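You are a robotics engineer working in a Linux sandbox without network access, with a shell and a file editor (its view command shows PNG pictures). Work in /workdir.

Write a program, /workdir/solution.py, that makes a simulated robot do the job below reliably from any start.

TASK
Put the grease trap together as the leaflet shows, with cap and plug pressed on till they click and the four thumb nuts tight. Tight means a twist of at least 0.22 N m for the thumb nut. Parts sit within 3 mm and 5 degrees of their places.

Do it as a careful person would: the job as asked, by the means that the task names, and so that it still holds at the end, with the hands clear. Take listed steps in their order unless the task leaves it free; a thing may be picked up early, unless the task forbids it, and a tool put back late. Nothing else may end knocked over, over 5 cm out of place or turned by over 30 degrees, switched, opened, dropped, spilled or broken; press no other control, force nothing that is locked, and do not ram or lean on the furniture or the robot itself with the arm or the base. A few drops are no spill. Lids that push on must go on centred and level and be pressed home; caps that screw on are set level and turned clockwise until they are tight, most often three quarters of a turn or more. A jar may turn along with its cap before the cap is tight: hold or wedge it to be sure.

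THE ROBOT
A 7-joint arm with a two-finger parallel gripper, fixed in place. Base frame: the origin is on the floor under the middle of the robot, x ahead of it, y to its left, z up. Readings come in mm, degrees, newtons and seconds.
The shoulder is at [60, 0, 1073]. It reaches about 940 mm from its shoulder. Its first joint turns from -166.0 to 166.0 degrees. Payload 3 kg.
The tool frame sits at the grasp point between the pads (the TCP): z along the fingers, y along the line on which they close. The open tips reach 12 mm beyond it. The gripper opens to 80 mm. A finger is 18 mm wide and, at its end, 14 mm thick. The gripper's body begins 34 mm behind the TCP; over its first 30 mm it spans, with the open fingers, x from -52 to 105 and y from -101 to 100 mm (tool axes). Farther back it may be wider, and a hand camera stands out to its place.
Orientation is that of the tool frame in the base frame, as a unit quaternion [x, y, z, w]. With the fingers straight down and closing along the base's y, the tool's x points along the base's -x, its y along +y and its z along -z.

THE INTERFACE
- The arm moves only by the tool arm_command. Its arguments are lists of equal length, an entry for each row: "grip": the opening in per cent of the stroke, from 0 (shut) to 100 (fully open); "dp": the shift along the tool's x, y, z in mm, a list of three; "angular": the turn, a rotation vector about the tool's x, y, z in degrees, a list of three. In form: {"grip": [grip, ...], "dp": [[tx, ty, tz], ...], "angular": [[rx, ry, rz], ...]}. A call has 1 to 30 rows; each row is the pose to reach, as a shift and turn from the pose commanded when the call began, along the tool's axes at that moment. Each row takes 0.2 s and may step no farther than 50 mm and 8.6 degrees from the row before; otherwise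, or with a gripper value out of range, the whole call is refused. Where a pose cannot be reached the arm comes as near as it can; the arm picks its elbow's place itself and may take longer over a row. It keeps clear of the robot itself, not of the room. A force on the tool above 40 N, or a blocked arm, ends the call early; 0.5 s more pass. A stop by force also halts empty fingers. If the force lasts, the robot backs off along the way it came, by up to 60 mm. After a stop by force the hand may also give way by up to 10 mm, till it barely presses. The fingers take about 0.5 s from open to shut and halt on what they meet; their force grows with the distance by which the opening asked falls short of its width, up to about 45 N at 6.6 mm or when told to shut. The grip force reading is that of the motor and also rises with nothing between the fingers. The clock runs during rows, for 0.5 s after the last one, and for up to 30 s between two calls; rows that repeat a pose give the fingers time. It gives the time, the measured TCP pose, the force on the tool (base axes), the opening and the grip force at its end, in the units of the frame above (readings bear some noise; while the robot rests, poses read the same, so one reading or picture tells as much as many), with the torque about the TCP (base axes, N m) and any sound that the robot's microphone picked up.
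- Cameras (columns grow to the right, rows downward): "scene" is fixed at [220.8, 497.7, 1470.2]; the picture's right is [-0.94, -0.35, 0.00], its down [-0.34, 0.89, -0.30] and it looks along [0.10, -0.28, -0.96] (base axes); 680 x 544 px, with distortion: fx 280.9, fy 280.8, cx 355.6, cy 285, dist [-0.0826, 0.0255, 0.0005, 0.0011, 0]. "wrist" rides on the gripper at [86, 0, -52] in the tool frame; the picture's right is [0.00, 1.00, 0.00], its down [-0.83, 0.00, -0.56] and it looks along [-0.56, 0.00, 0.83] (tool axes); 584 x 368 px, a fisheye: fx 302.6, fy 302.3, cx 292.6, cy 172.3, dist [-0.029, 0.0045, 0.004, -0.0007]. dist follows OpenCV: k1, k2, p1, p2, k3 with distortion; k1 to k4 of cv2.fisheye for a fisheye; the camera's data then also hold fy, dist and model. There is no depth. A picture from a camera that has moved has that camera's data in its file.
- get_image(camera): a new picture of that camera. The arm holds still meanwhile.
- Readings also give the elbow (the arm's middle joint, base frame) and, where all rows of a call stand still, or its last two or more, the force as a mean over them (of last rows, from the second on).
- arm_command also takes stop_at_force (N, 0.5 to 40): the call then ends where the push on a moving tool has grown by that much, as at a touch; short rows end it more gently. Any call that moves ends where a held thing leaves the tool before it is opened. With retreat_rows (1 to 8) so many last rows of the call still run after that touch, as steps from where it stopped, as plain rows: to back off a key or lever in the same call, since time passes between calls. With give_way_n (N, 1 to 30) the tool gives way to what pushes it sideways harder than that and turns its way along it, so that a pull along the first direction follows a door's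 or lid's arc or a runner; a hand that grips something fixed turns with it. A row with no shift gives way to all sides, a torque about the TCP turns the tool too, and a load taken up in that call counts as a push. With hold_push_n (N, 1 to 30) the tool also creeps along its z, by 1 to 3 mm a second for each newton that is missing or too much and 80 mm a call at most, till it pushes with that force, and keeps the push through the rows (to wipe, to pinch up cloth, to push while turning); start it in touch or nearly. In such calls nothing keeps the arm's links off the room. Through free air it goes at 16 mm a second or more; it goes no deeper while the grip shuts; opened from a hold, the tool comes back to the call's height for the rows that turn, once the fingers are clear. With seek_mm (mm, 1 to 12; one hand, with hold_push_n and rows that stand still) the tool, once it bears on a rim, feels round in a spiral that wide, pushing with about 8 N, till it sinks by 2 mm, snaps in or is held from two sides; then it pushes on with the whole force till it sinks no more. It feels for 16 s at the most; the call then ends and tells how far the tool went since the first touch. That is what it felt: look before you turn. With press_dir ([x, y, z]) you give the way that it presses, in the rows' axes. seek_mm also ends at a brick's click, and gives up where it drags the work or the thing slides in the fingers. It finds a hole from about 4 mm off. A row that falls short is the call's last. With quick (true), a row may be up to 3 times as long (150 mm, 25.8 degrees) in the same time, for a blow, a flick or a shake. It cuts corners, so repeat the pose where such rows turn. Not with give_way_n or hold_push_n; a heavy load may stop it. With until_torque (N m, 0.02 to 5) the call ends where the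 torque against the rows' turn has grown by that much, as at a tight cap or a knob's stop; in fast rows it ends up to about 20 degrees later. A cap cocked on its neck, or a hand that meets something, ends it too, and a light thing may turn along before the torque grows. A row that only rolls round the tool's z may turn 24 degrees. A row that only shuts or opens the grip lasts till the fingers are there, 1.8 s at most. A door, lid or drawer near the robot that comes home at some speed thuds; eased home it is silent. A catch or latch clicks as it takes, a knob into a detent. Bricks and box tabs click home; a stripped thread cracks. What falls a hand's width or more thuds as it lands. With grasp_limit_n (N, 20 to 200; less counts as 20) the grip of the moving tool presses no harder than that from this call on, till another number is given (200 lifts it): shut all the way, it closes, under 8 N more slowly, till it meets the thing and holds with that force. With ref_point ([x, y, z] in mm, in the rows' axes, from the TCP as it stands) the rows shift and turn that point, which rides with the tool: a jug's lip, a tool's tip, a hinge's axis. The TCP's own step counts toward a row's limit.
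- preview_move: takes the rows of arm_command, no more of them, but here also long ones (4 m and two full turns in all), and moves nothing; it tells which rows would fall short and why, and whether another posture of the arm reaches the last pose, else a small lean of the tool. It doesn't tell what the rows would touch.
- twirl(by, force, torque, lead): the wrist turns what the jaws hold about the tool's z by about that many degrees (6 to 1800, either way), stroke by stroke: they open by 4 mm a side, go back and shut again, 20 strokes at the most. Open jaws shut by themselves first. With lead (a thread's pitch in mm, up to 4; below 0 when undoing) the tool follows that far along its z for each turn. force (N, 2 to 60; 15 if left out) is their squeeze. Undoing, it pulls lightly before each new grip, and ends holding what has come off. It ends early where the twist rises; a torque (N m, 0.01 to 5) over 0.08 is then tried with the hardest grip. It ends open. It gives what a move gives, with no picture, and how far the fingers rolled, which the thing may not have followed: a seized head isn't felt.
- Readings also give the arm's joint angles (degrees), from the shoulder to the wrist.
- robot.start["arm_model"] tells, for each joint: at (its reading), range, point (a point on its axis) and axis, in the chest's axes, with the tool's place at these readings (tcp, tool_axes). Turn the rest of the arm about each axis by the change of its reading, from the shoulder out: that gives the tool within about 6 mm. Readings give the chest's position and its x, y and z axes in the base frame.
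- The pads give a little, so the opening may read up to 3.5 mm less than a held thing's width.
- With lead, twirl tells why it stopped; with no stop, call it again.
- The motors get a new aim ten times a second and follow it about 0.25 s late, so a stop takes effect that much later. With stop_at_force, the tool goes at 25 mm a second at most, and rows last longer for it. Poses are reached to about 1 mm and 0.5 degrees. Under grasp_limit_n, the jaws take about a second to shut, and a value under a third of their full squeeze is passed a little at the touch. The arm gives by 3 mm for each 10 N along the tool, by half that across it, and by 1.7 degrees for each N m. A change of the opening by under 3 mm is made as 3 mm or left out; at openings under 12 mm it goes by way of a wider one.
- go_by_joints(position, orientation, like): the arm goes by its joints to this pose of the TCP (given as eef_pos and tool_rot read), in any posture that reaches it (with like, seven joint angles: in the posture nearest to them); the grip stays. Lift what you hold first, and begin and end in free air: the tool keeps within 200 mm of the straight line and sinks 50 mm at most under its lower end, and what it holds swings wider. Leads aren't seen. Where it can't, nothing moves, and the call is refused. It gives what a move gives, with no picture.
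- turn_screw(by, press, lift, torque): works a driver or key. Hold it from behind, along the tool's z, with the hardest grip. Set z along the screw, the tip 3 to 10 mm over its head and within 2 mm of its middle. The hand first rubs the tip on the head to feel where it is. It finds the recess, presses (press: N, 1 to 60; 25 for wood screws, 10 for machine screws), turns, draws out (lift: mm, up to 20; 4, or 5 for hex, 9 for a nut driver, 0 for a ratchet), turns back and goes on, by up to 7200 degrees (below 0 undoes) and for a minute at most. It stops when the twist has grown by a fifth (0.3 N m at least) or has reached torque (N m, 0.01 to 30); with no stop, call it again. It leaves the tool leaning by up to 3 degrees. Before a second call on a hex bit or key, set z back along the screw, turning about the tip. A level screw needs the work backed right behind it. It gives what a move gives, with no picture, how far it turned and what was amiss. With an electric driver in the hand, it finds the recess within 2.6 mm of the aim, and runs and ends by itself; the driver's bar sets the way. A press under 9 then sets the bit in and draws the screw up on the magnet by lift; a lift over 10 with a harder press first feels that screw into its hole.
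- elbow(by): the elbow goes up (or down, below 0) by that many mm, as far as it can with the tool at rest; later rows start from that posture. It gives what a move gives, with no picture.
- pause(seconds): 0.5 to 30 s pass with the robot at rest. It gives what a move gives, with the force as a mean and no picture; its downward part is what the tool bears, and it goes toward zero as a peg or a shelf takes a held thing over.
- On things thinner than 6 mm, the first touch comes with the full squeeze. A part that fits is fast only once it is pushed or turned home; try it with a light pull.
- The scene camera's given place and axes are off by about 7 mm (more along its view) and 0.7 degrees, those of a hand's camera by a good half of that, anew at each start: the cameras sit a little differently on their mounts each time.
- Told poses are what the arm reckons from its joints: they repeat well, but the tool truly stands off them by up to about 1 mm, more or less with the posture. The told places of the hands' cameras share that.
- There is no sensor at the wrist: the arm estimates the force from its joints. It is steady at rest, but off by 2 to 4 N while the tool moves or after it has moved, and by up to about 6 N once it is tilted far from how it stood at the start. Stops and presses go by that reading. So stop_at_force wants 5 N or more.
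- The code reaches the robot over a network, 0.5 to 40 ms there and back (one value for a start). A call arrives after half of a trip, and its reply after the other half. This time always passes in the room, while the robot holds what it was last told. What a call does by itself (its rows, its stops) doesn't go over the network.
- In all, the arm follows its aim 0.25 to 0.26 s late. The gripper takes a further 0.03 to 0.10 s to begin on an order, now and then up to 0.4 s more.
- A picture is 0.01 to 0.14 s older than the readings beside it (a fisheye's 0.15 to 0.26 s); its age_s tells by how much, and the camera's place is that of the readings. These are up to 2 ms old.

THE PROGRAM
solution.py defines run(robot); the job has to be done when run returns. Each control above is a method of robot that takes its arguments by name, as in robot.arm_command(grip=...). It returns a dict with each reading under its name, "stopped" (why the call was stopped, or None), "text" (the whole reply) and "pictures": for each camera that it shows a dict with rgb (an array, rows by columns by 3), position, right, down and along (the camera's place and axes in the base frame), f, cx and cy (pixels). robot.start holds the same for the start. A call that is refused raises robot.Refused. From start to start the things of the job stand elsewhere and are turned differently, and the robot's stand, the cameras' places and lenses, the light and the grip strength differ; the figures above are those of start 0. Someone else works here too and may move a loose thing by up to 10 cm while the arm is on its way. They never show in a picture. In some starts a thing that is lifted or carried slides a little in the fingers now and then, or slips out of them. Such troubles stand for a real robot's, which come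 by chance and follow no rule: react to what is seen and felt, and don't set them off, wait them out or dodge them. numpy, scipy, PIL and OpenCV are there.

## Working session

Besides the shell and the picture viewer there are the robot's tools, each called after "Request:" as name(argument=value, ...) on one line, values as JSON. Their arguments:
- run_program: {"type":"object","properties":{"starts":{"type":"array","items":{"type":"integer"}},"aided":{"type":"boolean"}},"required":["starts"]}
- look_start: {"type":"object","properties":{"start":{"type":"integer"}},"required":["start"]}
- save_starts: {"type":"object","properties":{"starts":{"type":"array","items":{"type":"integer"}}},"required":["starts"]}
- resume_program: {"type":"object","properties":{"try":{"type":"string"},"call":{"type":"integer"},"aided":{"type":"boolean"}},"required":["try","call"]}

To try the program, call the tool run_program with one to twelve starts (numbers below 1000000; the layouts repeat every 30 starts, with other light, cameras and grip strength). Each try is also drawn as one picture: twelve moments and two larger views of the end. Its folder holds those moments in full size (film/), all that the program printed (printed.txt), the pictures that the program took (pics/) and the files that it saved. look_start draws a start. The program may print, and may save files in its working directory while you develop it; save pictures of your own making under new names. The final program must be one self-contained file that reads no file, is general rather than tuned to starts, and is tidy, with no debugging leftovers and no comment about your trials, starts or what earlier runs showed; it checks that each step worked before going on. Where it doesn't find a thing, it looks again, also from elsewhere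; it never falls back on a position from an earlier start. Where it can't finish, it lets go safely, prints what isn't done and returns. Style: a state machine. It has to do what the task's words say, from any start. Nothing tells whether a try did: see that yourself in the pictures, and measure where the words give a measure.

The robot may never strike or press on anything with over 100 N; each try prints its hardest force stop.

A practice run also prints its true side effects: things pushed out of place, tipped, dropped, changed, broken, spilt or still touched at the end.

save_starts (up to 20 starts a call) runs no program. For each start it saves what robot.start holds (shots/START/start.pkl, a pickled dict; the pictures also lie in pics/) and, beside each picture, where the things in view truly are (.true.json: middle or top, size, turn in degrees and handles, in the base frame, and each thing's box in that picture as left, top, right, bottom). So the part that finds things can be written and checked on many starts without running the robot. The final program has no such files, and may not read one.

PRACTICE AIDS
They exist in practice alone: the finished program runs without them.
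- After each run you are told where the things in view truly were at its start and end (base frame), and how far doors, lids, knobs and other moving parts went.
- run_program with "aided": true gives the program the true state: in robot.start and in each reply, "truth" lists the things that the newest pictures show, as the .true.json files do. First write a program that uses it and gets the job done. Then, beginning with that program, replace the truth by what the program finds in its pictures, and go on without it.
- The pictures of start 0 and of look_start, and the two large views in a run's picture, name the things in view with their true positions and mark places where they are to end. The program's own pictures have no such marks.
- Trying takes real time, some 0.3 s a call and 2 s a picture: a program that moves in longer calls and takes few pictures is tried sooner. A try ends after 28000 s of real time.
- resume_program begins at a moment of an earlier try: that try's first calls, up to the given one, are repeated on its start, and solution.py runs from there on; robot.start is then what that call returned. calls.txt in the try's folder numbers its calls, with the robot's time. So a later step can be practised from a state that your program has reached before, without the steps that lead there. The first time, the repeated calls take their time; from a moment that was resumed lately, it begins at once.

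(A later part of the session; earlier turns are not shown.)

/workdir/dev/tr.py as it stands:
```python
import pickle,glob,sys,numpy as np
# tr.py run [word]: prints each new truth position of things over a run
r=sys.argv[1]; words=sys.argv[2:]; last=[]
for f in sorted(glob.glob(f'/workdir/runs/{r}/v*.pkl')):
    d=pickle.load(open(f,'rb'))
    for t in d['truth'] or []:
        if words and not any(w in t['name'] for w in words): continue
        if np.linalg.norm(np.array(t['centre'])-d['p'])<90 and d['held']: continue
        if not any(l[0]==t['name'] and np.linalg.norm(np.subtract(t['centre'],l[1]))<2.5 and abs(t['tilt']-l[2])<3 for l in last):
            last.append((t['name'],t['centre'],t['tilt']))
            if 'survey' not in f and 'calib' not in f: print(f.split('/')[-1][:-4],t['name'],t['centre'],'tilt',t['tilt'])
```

```bash
cd /workdir && cat src/b_view.py
```

```text
# ---------------------------------------------------------------- the hand's camera

CAMERA_PLACE = np.array([86.0, 0.0, -52.0])
HUES = {"red": (0, 13), "orange": (22, 11), "yellow": (48, 13), "green": (138, 38), "blue": (219, 22)}


def sample(image, uv):
    flat = np.ascontiguousarray(uv.reshape(-1, uv.shape[-2], 2), np.float32)
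    return cv2.remap(image, flat, None, cv2.INTER_CUBIC, borderMode=cv2.BORDER_REPLICATE).reshape(uv.shape[:-1])


def corners(low, high):
    return np.array([[x, y, z] for x in (low[0], high[0]) for y in (low[1], high[1]) for z in (low[2], high[2])], float)


class View:
    """A picture of the hand's camera. The mount is that camera's error: a shift and a turn in its own axes."""

    def __init__(self, picture, tool_position, opening, mount):
        self.focal = np.array([picture["f"], picture["fy"]])
        self.centre = np.array([picture["cx"], picture["cy"]])
        self.lens = np.array(picture["dist"], float)
        told = Rotation.from_matrix(np.column_stack([picture["right"], picture["down"], picture["along"]])).as_matrix()
        nominal = Rotation.from_matrix([[0, -0.8271, -0.5621], [1, 0, 0], [0, -0.5621, 0.8271]]).as_matrix()
        self.tool = np.array(tool_position, float), told @ nominal.T
        self.told = carry(self.tool, CAMERA_PLACE), told
        self.remount(mount)
        rgb = picture["rgb"].astype(np.float32)
        plain = rgb[(rgb.max(2) - rgb.min(2) < 0.22 * rgb.max(2)) & (rgb.max(2) < 235)].mean(0)
        self.rgb = cv2.GaussianBlur(rgb * (plain.mean() / plain), (0, 0), 0.7)
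        self.signals = {}
        self.clear = np.zeros(rgb.shape[:2], np.uint8)
        self.clear[3:-34, 3:-3] = 1
        self.clear[cv2.dilate((cv2.blur(rgb.max(2), (5, 5)) < 1.5).astype(np.uint8), np.ones((15, 15))) > 0] = 0
        for side in (-1, 1):
            y = side * (opening / 2 + np.array([-1.5, 15.0, 30.0]))
            self.hide(carry(self.tool, np.vstack([corners((-10, y[0], -12), (10, y[1], 13)),
                                                  corners((-12, y[0], -36), (12, y[2], -22))])))

    def remount(self, mount):
        self.eye, self.axes = compose(self.told, (mount[:3], turn(mount[3:])))

    def hide(self, points):
        """Leaves out the part of the picture that a body with these corners covers."""
        spread = (points[:, None] + points[None]).reshape(-1, 3) / 2
        cv2.fillConvexPoly(self.clear, cv2.convexHull(np.round(self.project(spread)).astype(np.int32)), 0)

    def project(self, points):
        p = (np.asarray(points, float) - self.eye) @ self.axes
        off = np.hypot(p[..., 0], p[..., 1]) + 1e-9
        angle = np.minimum(np.arctan2(off, p[..., 2]), 1.6)
        bent = angle * np.polyval([*self.lens[::-1], 1.0], angle ** 2)
        return p[..., :2] * (bent / off)[..., None] * self.focal + self.centre

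    def rays(self, uv):
        p = (np.asarray(uv, float) - self.centre) / self.focal
        bent = np.linalg.norm(p, axis=-1) + 1e-9
        angle = bent
        for _ in range(6):
            angle = bent / np.polyval([*self.lens[::-1], 1.0], angle ** 2)
        return np.concatenate([p * (np.sin(angle) / bent)[..., None], np.cos(angle)[..., None]], -1) @ self.axes.T

    def on_level(self, uv, z):
        ray = self.rays(uv)
        return self.eye + ray * ((z - self.eye[2]) / np.minimum(ray[..., 2], -1e-3))[..., None]

    def shows(self, uv):
        u, v = np.round(uv[..., 0]).astype(int), np.round(uv[..., 1]).astype(int)
        rows, columns = self.clear.shape
        return self.clear[np.clip(v, 0, rows - 1), np.clip(u, 0, columns - 1)] > 0

    def signal(self, name):
        """'light' and 'dark' are brightness, 'black' is the nuts' bluish dark, a colour is its strength,
        and 'is ' with a colour goes from 0 to 1."""
        if name not in self.signals:
            if name in ("light", "dark"):
                image = self.rgb.mean(2) * (1 if name == "light" else -1)
            elif name == "black":
                bluish = np.clip(cv2.GaussianBlur(self.rgb[..., 2] - self.rgb[..., 0], (0, 0), 0.8), -8, 8)
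                image = -80 * np.log(np.maximum(self.rgb.mean(2) - 2.5 * bluish, 0) + 10)
            else:
                hue, strength = cv2.split(cv2.cvtColor(self.rgb, cv2.COLOR_RGB2HSV))[0], np.ptp(self.rgb, axis=2)
                middle, width = HUES[name.split()[-1]]
                near = np.clip(1.5 * (1.4 - np.abs(wrap(hue - middle)) / width), 0, 1)
                pure = np.clip((strength / (self.rgb.max(2) + 15) - 0.22) / 0.16, 0, 1)
                image = near * (pure if name.startswith("is ") else strength)
            self.signals[name] = image.astype(np.float32)
        return self.signals[name]

    def read(self, name, points):
        """The signal at these points; NaN where the picture doesn't show them."""
        uv = self.project(points)
        return np.where(self.shows(uv), sample(self.signal(name), uv), np.nan)


# ---------------------------------------------------------------- fitting outlines to pictures


class Edge:
    """Points on an edge of a model, with its direction and the way that leads out of the body.

    The kind says what the signal does there: 'falls' outwards, 'jumps' either way, or has a 'ridge' 3 mm wide.
    """

    def __init__(self, points, along, outward, signal, kind="falls", weight=1.0):
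        self.points = np.asarray(points, float).reshape(-1, 3)
        self.along = np.broadcast_to(along, self.points.shape)
        self.outward = np.broadcast_to(outward, self.points.shape)
        self.signal, self.kind, self.weight = signal, kind, weight


def line_edge(a, b, outward, signal, kind="falls", weight=1.0, spacing=5.0):
    a, b = np.array(a, float), np.array(b, float)
    count = max(3, int(np.linalg.norm(b - a) / spacing))
    share = (np.arange(count)[:, None] + 0.5) / count
    return Edge(a + (b - a) * share, unit(b - a), outward, signal, kind, weight)


def frame_edges(centre, half_x, half_y, signal, kind="falls", weight=1.0, margin=2.0, spacing=5.0):
    """The four sides of a level rectangle."""
    edges = []
    for out, run in (([half_x, 0, 0], [0, half_y - margin, 0]), ([0, half_y, 0], [half_x - margin, 0, 0])):
        for side in (-1, 1):
            middle = np.add(centre, np.multiply(out, side))
            edges.append(line_edge(middle - run, middle + run, unit(out) * side, signal, kind, weight, spacing))
    return edges


def arc_edge(centre, radius, signal, kind="falls", weight=1.0, middle=0.0, span=360.0, count=36, hole=False):
    angle = np.radians(middle + span * ((np.arange(count) + 0.5) / count - 0.5))
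    out = np.column_stack([np.cos(angle), np.sin(angle), 0 * angle])
    return Edge(np.add(centre, out * radius), np.cross(UP, out), -out if hole else out, signal, kind, weight)


def block_edges(eye, low, high, signal, weight=1.0, spacing=4.0):
    """The outline of a block as it is seen from the eye, less its foot."""
    faces = [(axis, side) for axis in range(3) for side in (0, 1)]
    bounds = np.array([low, high], float)
    seen = {(axis, side): (eye[axis] - bounds[side, axis]) * (2 * side - 1) > 0 for axis, side in faces}
    edges = []
    for first in faces:
        for second in faces:
            if first[0] != second[0] and seen[first] and not seen[second] and (2, 0) not in (first, second):
                ends = bounds.copy()
                outward = np.zeros(3)
                for axis, side in (first, second):
                    ends[:, axis] = bounds[side, axis]
                    outward[axis] = 2 * side - 1
                inset = 0.08 * (ends[1] - ends[0])
                edges.append(line_edge(ends[0] + inset, ends[1] - inset, outward, signal, "falls", weight, spacing))
    return edges


@dataclass
class Drum:
    """A stretch of a turned part: its heights, its radius, the signal that shows it, and its lobes."""
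    low: float
    top: float
    radius: float
    signal: str
    lobes: int = 0
    depth: float = 0.0

    def size(self, angle):
        return self.radius - self.depth * (1 - np.cos(self.lobes * angle)) / 2

    def contains(self, points):
        x, y, z = np.moveaxis(points, -1, 0)
        return (z > self.low) & (z < self.top) & (np.hypot(x, y) < self.size(np.arctan2(y, x)))

    def outline(self, eye):
        """Points where its surface turns away from the eye, with the edge's direction and the way out."""
        angle = np.linspace(0, 2 * np.pi, 8 * self.lobes or 2 * int(self.radius), endpoint=False)[:, None] + 0.05
        out = np.hstack([np.cos(angle), np.sin(angle), 0 * angle])
        along = unit(np.cross(UP, out) * self.size(angle) - out * self.depth * self.lobes * np.sin(self.lobes * angle) / 2)
        rim, normal = out * self.size(angle), np.cross(along, UP)
        facing = ((eye - rim) * normal).sum(1)
        parts = [np.stack([rim + UP * z, along, normal + UP * way])[:, (facing > 0) != ((eye[2] - z) * way > 0)]
                 for z, way in ((self.low, -1), (self.top, 1))]
        neighbours = np.array([np.roll(facing, 1), np.roll(facing, -1)])
        flanks = ((neighbours * facing < 0) & (np.abs(facing) <= np.abs(neighbours))).any(0)
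        heights = np.linspace(self.low + 2, self.top - 2, min(int((self.top - self.low) / 3.5), 11))
        parts += [np.stack([rim + UP * z, 0 * rim + UP, normal])[:, flanks] for z in heights]
        return np.concatenate(parts, axis=1)


def turned_edges(eye, drums, kind="falls"):
    """The outline of a turned part from any side, less what the part itself hides."""
    edges = []
    for drum in drums:
        points, along, outward = drum.outline(eye)
        ray = unit(points - eye)
        depths = np.arange(-36.0, 36.0, 2.0)
        beside = points + 0.6 * unit(outward - ray * (outward * ray).sum(1)[:, None])
        probes = beside[:, None] + ray[:, None] * depths[:, None]
        hidden = [other.contains(probes) & ((depths < 0) | (other.signal == drum.signal)) for other in drums]
        free = ~np.any(hidden, axis=(0, 2))
        edges += [Edge(points[free], along[free], outward[free], drum.signal, kind)] if free.any() else []
    return edges


def trace(view, pose, edge, reach):
    """Looks across an edge by so many pixels: where it was seen, the normal there, and how clearly."""
    points = carry(pose, edge.points)
    uv = view.project(points)
    along = unit(view.project(points + 0.5 * edge.along @ pose[1].T) - uv + 1e-9)
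    normal = along[:, ::-1] * [1, -1]
    outward = ((view.project(points + 0.5 * edge.outward @ pose[1].T) - uv) * normal).sum(1) * 2
    normal *= np.where(outward < 0, -1, 1)[:, None]
    offsets = np.arange(-reach, reach + 0.01, 0.25 if reach < 5 else 0.5)
    image = view.signal(edge.signal)

    def profile(shift):
        return sample(image, uv[:, None] + normal[:, None] * (offsets + shift)[..., None])

    if edge.kind == "ridge":
        side = np.clip(2.0 * np.abs(outward), 2.0, 7.0)[:, None]
        inside, outside = profile(-side), profile(side)
        top = (profile(-0.2 * side) + profile(0.2 * side)) / 2
        response = np.minimum(top - inside, top - outside) + 0.1 * (top - inside)
    else:
        response = profile(-1.0) - profile(1.0)
        response = np.abs(response) if edge.kind == "jumps" else response
    best = (response * (1 - 0.4 * (offsets / reach) ** 2)).argmax(1).clip(1, len(offsets) - 2)
    rows = np.arange(len(uv))
    for _ in range(2):
        best = (best + np.argmax([response[rows, best + k] for k in (-1, 0, 1)], axis=0) - 1).clip(1, len(offsets) - 2)
    before, peak, after = (response[rows, best + k] for k in (-1, 0, 1))
    bend = np.minimum(before - 2 * peak + after, -1e-6)
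    offset = offsets[best] + np.clip(0.5 * (before - after) / bend, -1, 1) * (offsets[1] - offsets[0])
    found = uv + normal * offset[:, None]
    shown = view.shows(uv) & view.shows(uv + 3 * normal) & view.shows(uv - 3 * normal)
    clarity = np.clip((peak - 2.0) / 8.0, 0, 1) * (peak >= np.maximum(before, after)) * shown
    return found, normal, clarity, shown


class Fit:
    """Moves a model until its edges lie on those of the pictures.

    model(eye) gives the edges that show from a place; freedom gives, for shifts along the model's axes and turns
    about them, how far off the guess may be (0 holds it). With a mount, the camera's error is found as well.
    """

    def __init__(self, views, model, guess, freedom, reaches=(8, 5, 3, 2), mount=None):
        self.views, self.model, self.guess, self.mount = views, model, guess, mount
        spread = np.array([*freedom, *([0] * 6 if mount is None else [3, 3, 6, 0.5, 0.5, 0.5])], float)
        self.free = np.flatnonzero(spread)
        self.spread = spread[self.free]
        self.change = np.zeros(12)
        self.pose = self.apply(self.change)
        for reach in reaches:
            self.match(reach)
            self.solve(max(0.5, reach / 4))
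        self.match(2.5)
        close = np.abs(self.misses(self.change)) < 1.2
        self.shown = float(self.visible.mean())
        self.support = float((self.clarity * close).sum() / max((self.weights * self.visible).sum(), 1e-6))

    def apply(self, change):
        if self.mount is not None:
            for view in self.views:
                view.remount(self.mount + change[6:])
        return compose(self.guess, (change[:3], turn(change[3:6])))

    def match(self, reach):
        self.matches, columns = [], []
        for view in self.views:
            edges = self.model(carry(inverse(self.pose), view.eye))
            traces = [trace(view, self.pose, edge, reach) for edge in edges]
            found, normal, clarity, shown = (np.concatenate(part) for part in zip(*traces))
            weights = np.concatenate([np.full(len(edge.points), edge.weight) for edge in edges])
            self.matches.append((view, np.vstack([edge.points for edge in edges]), found, normal))
            columns.append((clarity * weights, weights, shown))
        self.clarity, self.weights, self.visible = (np.concatenate(part) for part in zip(*columns))

    def misses(self, change):
        pose = self.apply(change)
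        return np.concatenate([((view.project(carry(pose, points)) - found) * normal).sum(1)
                               for view, points, found, normal in self.matches])

    def solve(self, scale):
        miss = self.misses(self.change)
        slopes = np.column_stack([(self.misses(self.change + 0.01 * np.eye(12)[k]) - miss) * 100 for k in self.free])
        step = np.zeros(len(self.free))
        for width in (3 * scale, 2 * scale, scale, scale, scale):
            weight = self.clarity / (1 + ((miss + slopes @ step) / width) ** 2) ** 2
            step = -np.linalg.solve((slopes.T * weight) @ slopes + np.diag(self.spread ** -2.0),
                                    (slopes.T * weight) @ miss + self.change[self.free] / self.spread ** 2)
        self.change[self.free] += step
        self.pose = self.apply(self.change)

    def support_in(self, view):
        return Fit([view], self.model, self.pose, [0.01] * 6, ()).support
```

```bash
cd /workdir && ls runs/023_start132 | head -20; grep -n "^\[" runs/023_start132/log.txt | sed -n '55,110p' | cut -c1-200
```

```text
calls.txt
film
film.png
log.txt
pics
printed.txt
solution.py
v001_survey.pkl
v002_survey.pkl
v003_survey.pkl
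v004_survey.pkl
v005_survey.pkl
v006_calibrate.pkl
v007_calibrate.pkl
v008_calibrate.pkl
v009_calibrate.pkl
v010_find.pkl
v011_find.pkl
v012_approach.pkl
v013_bring.pkl
194:[464s c200 546r] find plug 
200:[478s c210 556r] approach plug at [652.2 145.8 740. ] tilt 0 pitch 0 roll 0 off 0 slant 0 swerve 0 aside False spin 10 room 12
204:[490s c213 563r] take plug 
205:[501s c217 570r] bring plug held [ 0.2  0.  26. ] open 36.3 F [ 0.4 -1.2  0.2]
210:[506s c220 575r] insert plug 
211:[510s c221 580r] release plug over 1.6 F [-0.3  0.8 -0.5] xy [ 0.1 -0.5]
212:[512s c224 582r] press plug 
214:[521s c228 598r] check plug sounds snap
218:[522s c230 599r] find washer 
224:[529s c234 605r] approach washer at [367.4 285.3 740. ] tilt 0 pitch 0 roll 0 off 0 slant 0 swerve 0 aside False spin 10 room 12
228:[541s c237 611r] take washer 
229:[552s c241 618r] bring washer held [ 0.9  0.  12.9] open 24.8 F [ 0.  -1.7  0.9]
234:[556s c244 623r] insert washer 
235:[560s c245 627r] release washer over -0.2 F [ 0.7 -1.   5.2] xy [-0.   0.9]
236:[563s c248 629r] check washer sounds 
240:[564s c250 631r] find washer 
246:[572s c254 637r] approach washer at [589.9 169.9 740. ] tilt 0 pitch 0 roll 0 off 0 slant 0 swerve 0 aside False spin 10 room 12
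250:[588s c260 646r] take washer 
251:[598s c264 653r] bring washer held [ 0.1  0.  13.7] open 25.1 F [ 0.8 -0.9  0. ]
256:[601s c267 656r] insert washer 
257:[606s c269 665r] release washer over -0.1 F [ 1.3 -1.5  0.8] xy [-0.6  0.3]
258:[609s c272 669r] check washer sounds 
262:[611s c274 670r] find washer 
268:[618s c278 677r] approach washer at [747.7  96.7 740. ] tilt 0 pitch 0 roll 0 off 0 slant 0 swerve 0 aside False spin 10 room 12
272:[630s c281 685r] take washer 
273:[640s c285 695r] bring washer held [ 1.3  0.  14.6] open 25.1 F [ 0.3 -2.3  0.2]
278:[645s c288 703r] insert washer 
279:[649s c289 713r] release washer over -0.0 F [-1.4  0.8  0.8] xy [-0.7  0.1]
280:[651s c292 718r] check washer sounds 
284:[653s c294 720r] find washer 
290:[660s c298 727r] approach washer at [458.  234.3 740. ] tilt 0 pitch 0 roll 0 off 0 slant 0 swerve 0 aside False spin 10 room 12
294:[672s c301 735r] take washer 
295:[682s c305 747r] bring washer held [ 0.6  0.  13.5] open 24.1 F [ 1.1 -2.  -0.8]
300:[686s c308 754r] insert washer 
301:[690s c309 766r] release washer over -0.0 F [ 2.6 -1.9  0.3] xy [ 0. -0.]
302:[692s c312 772r] check washer sounds 
306:[694s c314 774r] find thumb nut 
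312:[701s c318 782r] approach thumb nut at [253.1 443.7 740. ] tilt 0 pitch 0 roll 0 off 0 slant 0 swerve 0 aside False spin -50 room 10
316:[714s c321 792r] take thumb nut 
317:[725s c325 803r] bring thumb nut held [ 0.5  0.  22.9] open 34.3 F [ 0.8 -1.4 -1.7]
323:[735s c329 818r] insert thumb nut 
324:[738s c330 825r] screw thumb nut over 7.7 F [ 0.8 -0.7  1.4] xy [-0.4  0.4]
348:[835s c367 1141r] release thumb nut over -0.2 F [ 0.2 -2.1  0.3] xy [-0.9  0.6]
349:[838s c370 1146r] check thumb nut sounds 
353:[842s c372 1148r] find thumb nut 
359:[852s c379 1157r] approach thumb nut at [303.1 401.8 740. ] tilt 0 pitch 0 roll 0 off 0 slant 0 swerve 0 aside False spin -60 room 12
363:[867s c382 1164r] take thumb nut 
364:[877s c386 1171r] bring thumb nut held [-0.3  0.  22.8] open 34.3 F [ 1.2 -2.7  2. ]
370:[887s c390 1181r] insert thumb nut 
371:[890s c391 1189r] screw thumb nut over 7.6 F [ 1.  -0.7  0.5] xy [-0.8  0.5]
400:[991s c432 1545r] release thumb nut over -0.1 F [ 1.8 -0.6  1.5] xy [-0.7  0.8]
401:[994s c435 1550r] check thumb nut sounds thud
405:[997s c437 1553r] find thumb nut 
411:[1004s c441 1559r] approach thumb nut at [343.8 353.3 740. ] tilt 0 pitch 0 roll 0 off 0 slant 0 swerve 0 aside False spin 10 room 12
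415:[1016s c444 1567r] take thumb nut 
416:[1027s c448 1575r] bring thumb nut held [-0.9  0.  23.9] open 34.6 F [-0.7 -1.3  0.2]
```

```bash
cd /workdir && grep -n "thud" runs/*/log.txt | cut -c1-220 | head -50; cat dev/ev.sh; cat dev/vlib.py; cat dev/show.py; cat dev/crop.py
```

```text
runs/023_start121/log.txt:337:      >> 766.7 [515.9 502.  960.2] [ 0.8 -0.9 -0.4] open 0.0 ['heard: thud', 'stopped in row 11: the held thing left the tool; the commanded pose is now the measured one']
runs/023_start132/log.txt:392:      >> 985.1 [492.5 329.1 928.2] [ 0.3  1.  -3.2] open 34.6 ['heard: thud']
runs/023_start132/log.txt:401:[994s c435 1550r] check thumb nut sounds thud
runs/023_start138/log.txt:258:      >> 586.0 [209.6 475.3 888.4] [ 2.8 -0.7 -0.9] open 0.0 ['heard: thud', 'stopped in row 6: the held thing left the tool; the commanded pose is now the measured one']
runs/023_start138/log.txt:260:      >> 586.7 [209.7 475.1 888.2] [ 1.9 -1.2 -1. ] open 0.0 ['heard: thud, thud']
runs/023_start143/log.txt:275:      >> 647.4 [627.3 347.6 960.3] [-0.3  0.   0.4] open 0.0 ['heard: thud', 'stopped in row 9: the held thing left the tool; the commanded pose is now the measured one']
#!/bin/sh
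# usage: ev.sh run from to : compact log between two call numbers
f=runs/$1/log.txt; [ -f $f ] || f=runs/$1/printed.txt
awk -v a=$2 -v b=$3 '/^\[[0-9]+s c/{split($2,x,"c");c=x[2]+0} c>=a&&c<=b' $f | grep -v "^      load " | cut -c1-${4:-210}
import sys,glob,pickle,time,os
for f in sorted(glob.glob('/workdir/src/[a-e]*.py')): exec(compile(open(f).read(),f,'exec'))
np.set_printoptions(precision=2,suppress=True,linewidth=170)
def load(f,mount=None,told=False):
    d=pickle.load(open(f,'rb'))
    if d['pic']['rgb'].ndim<3: d['pic']['rgb']=cv2.imdecode(d['pic']['rgb'],1)
    mount=d.get('mount',np.zeros(6)) if mount is None else mount
    v=View(d['pic'],d['p'],d['opening'],mount); v.d=d; v.name=f
    if told: v.told=(np.array(d['pic']['position']),v.told[1]); v.remount(mount)
    return v
def truth(run):
    T={}
    for t in pickle.load(open(run+'/truth.pk','rb')): T.setdefault(t['name'],[]).append(standing(*t['centre'][:2],t['yaw']))
    return T
def draw(v,model,pose,sc=3,crop=None,mask=False):
    im=np.clip(v.rgb[:,:,::-1],0,255); im=(255*(im/255.)**.75).astype(np.uint8)
    if mask: im[v.clear==0]//=2
    im=cv2.resize(im,None,fx=sc,fy=sc,interpolation=cv2.INTER_CUBIC); pts=[]
    for e in model(carry(inverse(pose),v.eye)):
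        uv=(v.project(carry(pose,e.points))+.5)*sc-.5; pts.append(uv); cl=trace(v,pose,e,2.5)[2]
        for p,c in zip(uv,cl): cv2.circle(im,tuple(np.round(p).astype(int)),1,(0,255,0) if c>.5 else (0,0,255),-1)
    if crop:
        c=np.vstack(pts).mean(0); im=cv2.getRectSubPix(im,crop,tuple(map(float,c)))
    return im
def tile(ims,cols,out='tmp/a.png'):
    ims=list(ims)
    while len(ims)%cols: ims.append(np.zeros_like(ims[0]))
    cv2.imwrite(out,np.vstack([np.hstack(ims[k:k+cols]) for k in range(0,len(ims),cols)]))
def pp(pose): return np.r_[pose[0],bearing(pose[1][:,0])]

def shapefit(items,make,x0,reaches=(6,4,3,2,2,2),prior=None,verbose=True,mount=None):
    """items: (view,pose); make(x,eye,k)->edges. fits the shape parameters; mount(x,k) may give the mount of item k"""
    x=np.array(x0,float)+1e-3; x0=x.copy(); pr=np.full(len(x),20.) if prior is None else np.array(prior,float)
    three=make.__code__.co_argcount==3
    mk=(lambda x,e,k:make(x,e,k)) if three else (lambda x,e,k:make(x,e))
    for reach in reaches:
        M=[]
        for k,(v,pose) in enumerate(items):
            if mount: v.remount(mount(x,k))
            eye=carry(inverse(pose),v.eye); es=mk(x,eye,k); tr=[trace(v,pose,e,reach) for e in es]
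            f,n,cl,sh=[np.concatenate(p) for p in zip(*tr)]
            M.append((v,pose,eye,f,n,cl*np.concatenate([np.full(len(e.points),e.weight) for e in es])))
        def res(x):
            r=[]
            for k,(v,pose,eye,found,normal,cl) in enumerate(M):
                if mount: v.remount(mount(x,k))
                P=np.vstack([e.points for e in mk(x,eye,k)]); r.append(((v.project(carry(pose,P))-found)*normal).sum(1))
            return np.concatenate(r)
        r=res(x); J=np.column_stack([(res(x+1e-5*e)-r)*1e5 for e in np.eye(len(x))]); cl=np.concatenate([m[-1] for m in M]); st=0*x; sc=max(.5,reach/4)
        for wd in (3*sc,2*sc,sc,sc,sc):
            w=cl/(1+((r+J@st)/wd)**2)**2; H=(J.T*w)@J+np.diag(pr**-2)
            st=-np.linalg.solve(H,(J.T*w)@r+(x-x0)/pr**2)
        x=x+st
    r=res(x)
    if verbose: print(x,'\nsd',np.sqrt(np.diag(np.linalg.inv(H)))*.4,'med',np.median(np.abs(r[cl>.5])))
    return x
import sys,pickle,cv2,numpy as np
# show.py out scale cols files...
out,sc,cols=sys.argv[1],float(sys.argv[2]),int(sys.argv[3]); ims=[]
for f in sys.argv[4:]:
    rot=f.endswith('@'); f=f.rstrip('@')
    crop=None
    if ':' in f: f,c=f.split(':'); crop=list(map(int,c.split(',')))
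    if f.endswith('pkl'):
        im=pickle.load(open(f,'rb'))['pic']['rgb']; im=(im if im.ndim==3 else cv2.imdecode(im,1))[:,:,::-1].copy()
    else: im=cv2.imread(f)
    if crop: im=im[crop[1]:crop[3],crop[0]:crop[2]]
    if rot: im=im[::-1,::-1]
    im=cv2.resize(im,None,fx=sc,fy=sc,interpolation=cv2.INTER_CUBIC if sc>1 else cv2.INTER_AREA); cv2.putText(im,f.split('/')[-1][:-4],(4,16),0,.55,(0,255,255),1); ims.append(im)
H=max(i.shape[0] for i in ims);W=max(i.shape[1] for i in ims)
ims=[cv2.copyMakeBorder(i,0,H-i.shape[0],0,W-i.shape[1],0) for i in ims]
while len(ims)%cols: ims.append(np.zeros_like(ims[0]))
cv2.imwrite(out,np.vstack([np.hstack(ims[k:k+cols]) for k in range(0,len(ims),cols)]))
exec(open('dev/vlib.py').read())
# crop.py x,y,z halfsize_mm cols files...
P=np.array(list(map(float,sys.argv[1].split(',')))); half=float(sys.argv[2]); ims=[]
for f in sys.argv[4:]:
    if ',' in f: P=np.array(list(map(float,f.split(',')))); continue
    v=load(f); uv=v.project(P)
    if not (0<uv[0]<584 and 0<uv[1]<368): continue
    r=half*302/np.linalg.norm(P-v.eye); im=(255*(np.clip(v.d['pic']['rgb'][:,:,::-1],0,255)/255.)**.75).astype(np.uint8)
    s=150/r; im=cv2.warpAffine(im,np.array([[s,0,150-s*uv[0]],[0,s,150-s*uv[1]]]),(300,300),flags=cv2.INTER_CUBIC)
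    cv2.putText(im,f.split('/')[-1][:-4],(4,16),0,.5,(0,255,255),1); ims.append(im)
tile(ims[:18],int(sys.argv[3]))
```

```bash
cd /workdir && sed -n '316,432p' runs/023_start132/log.txt | cut -c1-190
```

```text
[714s c321 792r] take thumb nut 
[725s c325 803r] bring thumb nut held [ 0.5  0.  22.9] open 34.3 F [ 0.8 -1.4 -1.7]
    look v075_bring [540.2 577.4 957.3] spin 185 err [ 0.5  0.1 -0.6] q3 21.4
      truth held [-0.5  0.3 13.6] 0 thumb nut
      fit measure_held [ 1.6 -0.5  0.   0.   0.   0. ] sup 0.90 shown 1.00
      fit track_trap [ 0.8 -0.4  0.   0.   0.   0.1] sup 0.87 shown 0.36
      fit_part shows_seated [539.7 577.4 894.9] tilt 0 [-0.5  0.1 -2.1  0.   0.   0. ] sup 0.75 shown 0.62
[735s c329 818r] insert thumb nut 
[738s c330 825r] screw thumb nut over 7.7 F [ 0.8 -0.7  1.4] xy [-0.4  0.4]
      load -0.07 turned 280 step 8 t 746.0 F [0.8 0.4 3.6] open 34.0 d [0.8 0.1 1. ] da 0.1
      load -0.07 turned 280 step 22 t 750.3 F [ 1.6 -1.1  0.7] open 48.2 d [-0.2  0.6 -0.5] da 0.2
      load -0.09 turned 560 step 15 t 755.7 F [ 0.5 -1.3  0.2] open 34.6 d [ 0.1  0.3 -0.3] da -0.2
      load -0.13 turned 560 step 22 t 759.9 F [-0.4  0.2 -0.1] open 47.9 d [-0.3 -0.5 -0.1] da 0.0
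      load -0.09 turned 840 step 15 t 765.9 F [-0.1 -0.7  2.9] open 34.6 d [ 0.6 -0.1  0.4] da -0.2
      load -0.12 turned 840 step 22 t 770.1 F [ 0.5  0.8 -0.3] open 47.9 d [ 0.2 -0.3  0. ] da -0.1
      load -0.05 turned 1120 step 15 t 776.0 F [ 0.8 -1.8  0.2] open 34.0 d [ 0.6 -0.  -0.1] da 0.1
      load 0.08 turned 1120 step 22 t 780.3 F [ 1.4 -2.  -0.7] open 48.2 d [-0.   0.7 -0.3] da 0.2
      load 0.03 turned 1400 step 15 t 786.2 F [ 1.4 -1.8 -0.3] open 34.6 d [ 0.2  0.4 -0.2] da -0.0
      load -0.10 turned 1400 step 22 t 790.5 F [ 0.5 -0.6  0.3] open 47.9 d [ 0.3 -0.3 -0.1] da 0.2
      load 0.02 turned 1680 step 15 t 796.4 F [4.6 0.6 1.4] open 34.6 d [0.8 0.2 0. ] da -0.3
      load -0.11 turned 1680 step 22 t 800.6 F [ 1.8 -1.7 -0.3] open 47.9 d [ 0.6 -0.2  0. ] da 0.3
      load -0.03 turned 1750 step 15 t 803.3 F [0.3 2.7 0.4] open 34.0 d [-0.3  0.6 -0. ] da -0.2
      load -0.10 turned 1890 step 5 t 809.6 F [ 3.9  3.2 -0.7] open 34.0 d [1.2 0.8 0.1] da -0.1
      load 0.08 turned 1960 step 5 t 813.1 F [ 2.9 -2.5  0.4] open 34.0 d [1.2 0.1 0.1] da -0.2
      load -0.06 turned 1960 step 22 t 817.4 F [0.6 0.8 0. ] open 48.2 d [0.6 0.1 0.4] da 0.2
      load 0.04 turned 2100 step 5 t 825.2 F [3.3 1.8 0.6] open 34.6 d [ 0.3  1.1 -0.6] da -0.1
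      >> 830.6 [540.5 578.  928.3] [ 2.  -2.3  3. ] open 34.0 ['stopped in row 19: the torque grew by the amount asked; the commanded pose is now the measured one']
      load -0.52 turned 2192 step 5 t 830.6 F [ 2.  -2.3  3. ] open 34.0 d [ 0.1  0.5 -0.6] da 0.0
      load 0.15 turned 2195 step 3 t 832.3 F [ 0.  -1.3  1.2] open 34.0 d [-0.1  0.4 -0.5] da 1.4
      load 0.34 turned 2198 step 3 t 833.2 F [-0.1 -0.2 -1.7] open 34.3 d [-0.2  0.5 -0.4] da 1.6
      load 0.59 turned 2201 step 3 t 834.1 F [ 1.9  0.3 -2.5] open 34.3 d [-0.2  0.5 -0.3] da 2.0
      load 0.48 turned 2204 step 3 t 835.1 F [ 0.2 -2.1  0.3] open 34.3 d [-0.2  0.5 -0.2] da 2.1
[835s c367 1141r] release thumb nut over -0.2 F [ 0.2 -2.1  0.3] xy [-0.9  0.6]
[838s c370 1146r] check thumb nut sounds 
    look v076_check [ 520.8  553.7 1009.5] spin 1 err [ 0.  -0.2 -0.5] q3 -8.9
      fit track_trap [-0.3  0.6  0.   0.   0.  -0.2] sup 0.80 shown 0.38
      fit_part shows_seated [540.7 578.1 905.1] tilt 0 [-0.2  0.6 -0.9  0.   0.   2.2] sup 0.86 shown 1.00
[842s c372 1148r] find thumb nut 
    look v077_find [ 269.9  338.8 1039.8] spin 1 err [ 2.8 -3.4 -0.2] q3 -5.6
    look v078_find [ 363.2  365.4 1039.9] spin 98 err [ 0.  -0.5 -0.1] q3 -2.8
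      noted thum(566,20)0.19 thum(129,422)0.17
      noted thum(129,422)0.04
      fit_part confirm [303.1 401.8 740. ] tilt 0 [-0.3  0.   0.   0.   0.  -4.4] sup 0.94 shown 1.00
[852s c379 1157r] approach thumb nut at [303.1 401.8 740. ] tilt 0 pitch 0 roll 0 off 0 slant 0 swerve 0 aside False spin -60 room 12
    look v079_approach [303.6 402.1 813.2] spin -60 err [0.5 0.3 0.2] q3 11.1
      fit_part approach [302.7 401.7 740. ] tilt 0 [-0.3 -0.   0.   0.   0.   0.5] sup 0.67 shown 1.00
      view sup 0.67
[867s c382 1164r] take thumb nut 
[877s c386 1171r] bring thumb nut held [-0.3  0.  22.8] open 34.3 F [ 1.2 -2.7  2. ]
    look v080_bring [495.2 329.1 957.3] spin 185 err [-0.1  0.3 -0.5] q3 9.4
      truth held [-0.8  0.6 13.5] 0 thumb nut
      fit measure_held [ 0.2 -0.6  0.   0.   0.   0. ] sup 0.90 shown 1.00
      fit track_trap [-1.2 -2.1  0.   0.   0.   0.1] sup 0.80 shown 0.37
      fit_part shows_seated [492.7 328.7 895.7] tilt 0 [-0.7  0.1 -1.3  0.   0.   0. ] sup 0.66 shown 0.52
[887s c390 1181r] insert thumb nut 
[890s c391 1189r] screw thumb nut over 7.6 F [ 1.  -0.7  0.5] xy [-0.8  0.5]
      load 0.07 turned 280 step 8 t 898.2 F [0.4 0.1 2.8] open 34.3 d [ 0.6 -0.4  0.8] da -0.0
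      load -0.09 turned 280 step 22 t 902.6 F [2.6 0.1 0.6] open 48.2 d [ 0.4 -0.1 -0.6] da -0.1
      load -0.17 turned 560 step 15 t 908.5 F [ 0.5 -1.1  1.2] open 35.0 d [ 0.7  0.1 -0.4] da -0.0
      load -0.16 turned 560 step 22 t 912.8 F [ 1.2 -0.4 -0.4] open 47.9 d [-0.1  0.1 -0.4] da 0.2
      load -0.08 turned 840 step 15 t 918.2 F [ 0.9 -2.7  0.2] open 34.6 d [ 0.4 -0.2 -0.3] da 0.1
      load -0.19 turned 840 step 22 t 922.4 F [ 0.5 -2.   1.1] open 47.5 d [-0.   0.2 -0.2] da 0.2
      load -0.09 turned 1120 step 15 t 929.2 F [ 1.7 -1.8  0.3] open 34.0 d [ 0.3  0.3 -0.3] da 0.2
      load -0.05 turned 1120 step 22 t 933.4 F [ 1.3 -0.5  0.8] open 48.2 d [-0.2  0.  -0.4] da 0.0
      load -0.08 turned 1400 step 15 t 938.8 F [-0.1 -4.4  1.1] open 35.0 d [ 0.6 -0.3 -0.1] da -0.3
      load -0.01 turned 1400 step 22 t 943.1 F [-1.6 -0.3  1. ] open 47.9 d [ 0.6  0.1 -0.4] da 0.0
      load -0.12 turned 1680 step 15 t 949.0 F [ 3.2 -0.7  1.2] open 34.6 d [ 0.4  0.6 -0.7] da 0.1
      load 0.05 turned 1680 step 22 t 953.2 F [ 0.9 -0.1  0.4] open 47.5 d [ 0.5  0.  -0.6] da 0.2
      load -0.05 turned 1750 step 15 t 955.9 F [1.  0.  0.4] open 34.3 d [ 0.4  0.1 -0.6] da 0.1
      load -0.02 turned 1890 step 5 t 962.2 F [ 1.1 -1.   1.3] open 34.3 d [ 0.2 -0.  -0.4] da -0.1
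      load -0.02 turned 1960 step 5 t 965.7 F [ 0.4  0.1 -0.6] open 34.0 d [ 0.4  0.1 -0.5] da -0.0
      load -0.06 turned 1960 step 22 t 970.0 F [1.9 0.2 1.3] open 48.2 d [ 0.3  0.2 -0.2] da 0.2
      load -0.06 turned 2100 step 5 t 977.7 F [0.2 0.4 0.4] open 35.0 d [ 0.2 -0.2 -0.7] da 0.1
      >> 982.5 [492.6 329.  927.9] [-2.2 -1.6  1.5] open 34.6 ['stopped in row 15: the torque grew by the amount asked; the commanded pose is now the measured one']
      load -0.31 turned 2170 step 5 t 982.5 F [-2.2 -1.6  1.5] open 34.6 d [ 0.   0.  -0.9] da 0.0
      load 0.10 turned 2173 step 3 t 984.2 F [ 2.7 -1.6 -1.9] open 34.6 d [-0.   0.1 -0.8] da 0.8
      >> 985.1 [492.5 329.1 928.2] [ 0.3  1.  -3.2] open 34.6 ['heard: thud']
      load 0.41 turned 2176 step 3 t 985.1 F [ 0.3  1.  -3.2] open 34.6 d [-0.2  0.1 -0.6] da 0.9
      load 0.31 turned 2179 step 3 t 986.1 F [ 1.9  0.  -2.1] open 34.3 d [-0.2  0.1 -0.4] da 0.8
      load 0.09 turned 2182 step 3 t 987.0 F [ 0.9  1.  -2.1] open 34.3 d [-0.1  0.1 -0.3] da 0.8
      load 0.26 turned 2185 step 3 t 987.9 F [ 0.3 -2.3  0.5] open 34.0 d [ 0.1  0.1 -0.2] da 1.2
      load 0.47 turned 2188 step 3 t 988.8 F [ 1.1 -0.3  0.4] open 34.0 d [ 0.3  0.1 -0.2] da 1.4
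      load 0.48 turned 2191 step 3 t 989.7 F [ 1.5 -0.4 -0.6] open 34.3 d [ 0.3  0.1 -0.2] da 1.3
      load 0.52 turned 2194 step 3 t 990.6 F [ 1.8 -0.6  1.5] open 34.3 d [ 0.3  0.1 -0.1] da 1.5
[991s c432 1545r] release thumb nut over -0.1 F [ 1.8 -0.6  1.5] xy [-0.7  0.8]
[994s c435 1550r] check thumb nut sounds thud
    look v081_check [ 469.4  310.3 1009.9] spin 0 err [ 0.2  0.3 -0.1] q3 -4.9
      fit track_trap [ 0.9  0.9  0.   0.   0.  -0.2] sup 0.94 shown 0.86
      fit_part shows_seated [493.4 329.2 905.3] tilt 0 [-0.8  0.8 -0.7  0.   0.  -3.7] sup 0.84 shown 1.00
[997s c437 1553r] find thumb nut 
    look v082_find [ 300.7  297.  1040.2] spin 1 err [ 0.5 -1.6  0.2] q3 0.4
    look v083_find [ 398.7  309.1 1040.7] spin 99 err [ 0.1 -0.1  0.7] q3 -16.7
      noted thum(566,20)0.04 thum(143,397)0.19
      noted thum(143,397)0.05
      fit_part confirm [343.8 353.3 740. ] tilt 0 [-0.6  0.1  0.   0.   0.  -3.3] sup 0.89 shown 1.00
[1004s c441 1559r] approach thumb nut at [343.8 353.3 740. ] tilt 0 pitch 0 roll 0 off 0 slant 0 swerve 0 aside False spin 10 room 12
    look v084_approach [343.8 351.8 813.4] spin 10 err [ 0.  -1.5  0.4] q3 -5.4
      fit_part approach [343.2 352.2 740. ] tilt 0 [-0.7 -1.   0.   0.   0.  -0.3] sup 0.65 shown 1.00
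      view sup 0.65
[1016s c444 1567r] take thumb nut 
[1027s c448 1575r] bring thumb nut held [-0.9  0.  23.9] open 34.6 F [-0.7 -1.3  0.2]
    look v085_bring [643.3 456.4 958.8] spin 185 err [-0.7  0.8 -0.1] q3 2.4
      truth held [ 1.   0.1 13.1] 0 thumb nut
      fit measure_held [2.7 0.1 0.  0.  0.  0. ] sup 0.80 shown 1.00
      fit track_trap [ 0.5 -0.5  0.   0.   0.  -0.2] sup 0.69 shown 0.49
      fit_part shows_seated [643.3 453.9 896.6] tilt 0 [ 0.1  0.1 -0.4  0.   0.   0. ] sup 0.15 shown 0.58
    look v086_bring [ 619.4  436.5 1009.9] spin 1 err [-0.1  1.  -0.1] q3 -26.5
      truth held [ 1.3  0.1 13. ] 0 thumb nut
      fit track_trap [0.8 0.3 0.  0.  0.  0.3] sup 0.73 shown 0.43
      fit_part shows_seated [645.1 453.2 899.3] tilt 0 [1.5 0.4 2.3 0.  0.  0. ] sup 0.17 shown 0.85
    look v087_bring [ 662.   431.9 1009.9] spin 92 err [-0.3  1.5 -0.1] q3 -13.3
      truth held [ 0.6  0.1 13. ] 0 thumb nut
      fit track_trap [-0.6 -1.   0.   0.   0.  -0. ] sup 0.89 shown 0.57
      fit_part shows_seated [642.7 454.1 899. ] tilt 0 [-0.3  0.1  2.   0.   0.   0. ] sup 0.21 shown 0.85
    look v088_bring [ 614.1  465.8 1010.4] spin -62 err [-0.9  0.7  0.4] q3 -36.7
      truth held [ 1.2 -0.  13.5] 0 thumb nut
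      fit track_trap [ 0.8  0.6  0.   0.   0.  -0.2] sup 0.94 shown 0.47
```

```bash
cd /workdir && grep -n "" runs/023_start132/calls.txt | sed -n '1,3p;385,436p' | cut -c1-170; python3 dev/tr.py runs/023_start132 washer | tail -30
```

```text
1:1 4.3 s arm_command
2:2 4.3 s get_image
3:3 6.5 s arm_command
385:385 877.2 s arm_command
386:386 883.8 s arm_command
387:387 886.3 s arm_command
388:388 886.3 s get_image
389:389 887.2 s arm_command
390:390 890.0 s arm_command
391:391 896.5 s arm_command
392:392 898.2 s arm_command
393:393 899.1 s arm_command
394:394 902.6 s arm_command
395:395 904.0 s arm_command
396:396 908.5 s arm_command
397:397 909.4 s arm_command
398:398 912.8 s arm_command
399:399 913.7 s arm_command
400:400 918.2 s arm_command
401:401 919.1 s arm_command
402:402 922.4 s arm_command
403:403 923.9 s arm_command
404:404 929.2 s arm_command
405:405 930.1 s arm_command
406:406 933.4 s arm_command
407:407 934.3 s arm_command
408:408 938.8 s arm_command
409:409 939.8 s arm_command
410:410 943.1 s arm_command
411:411 944.5 s arm_command
412:412 949.0 s arm_command
413:413 949.9 s arm_command
414:414 953.2 s arm_command
415:415 954.2 s arm_command
416:416 955.9 s arm_command
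417:417 962.2 s arm_command
418:418 965.7 s arm_command
419:419 966.6 s arm_command
420:420 970.0 s arm_command
421:421 971.4 s arm_command
422:422 977.7 s arm_command
423:423 982.5 s arm_command
424:424 984.2 s arm_command
425:425 985.1 s arm_command
426:426 986.1 s arm_command
427:427 987.0 s arm_command
428:428 987.9 s arm_command
429:429 988.8 s arm_command
430:430 989.7 s arm_command
431:431 990.6 s arm_command
432:432 991.4 s arm_command
433:433 993.0 s arm_command
434:434 994.2 s arm_command
435:435 996.9 s arm_command
436:436 996.9 s get_image
```

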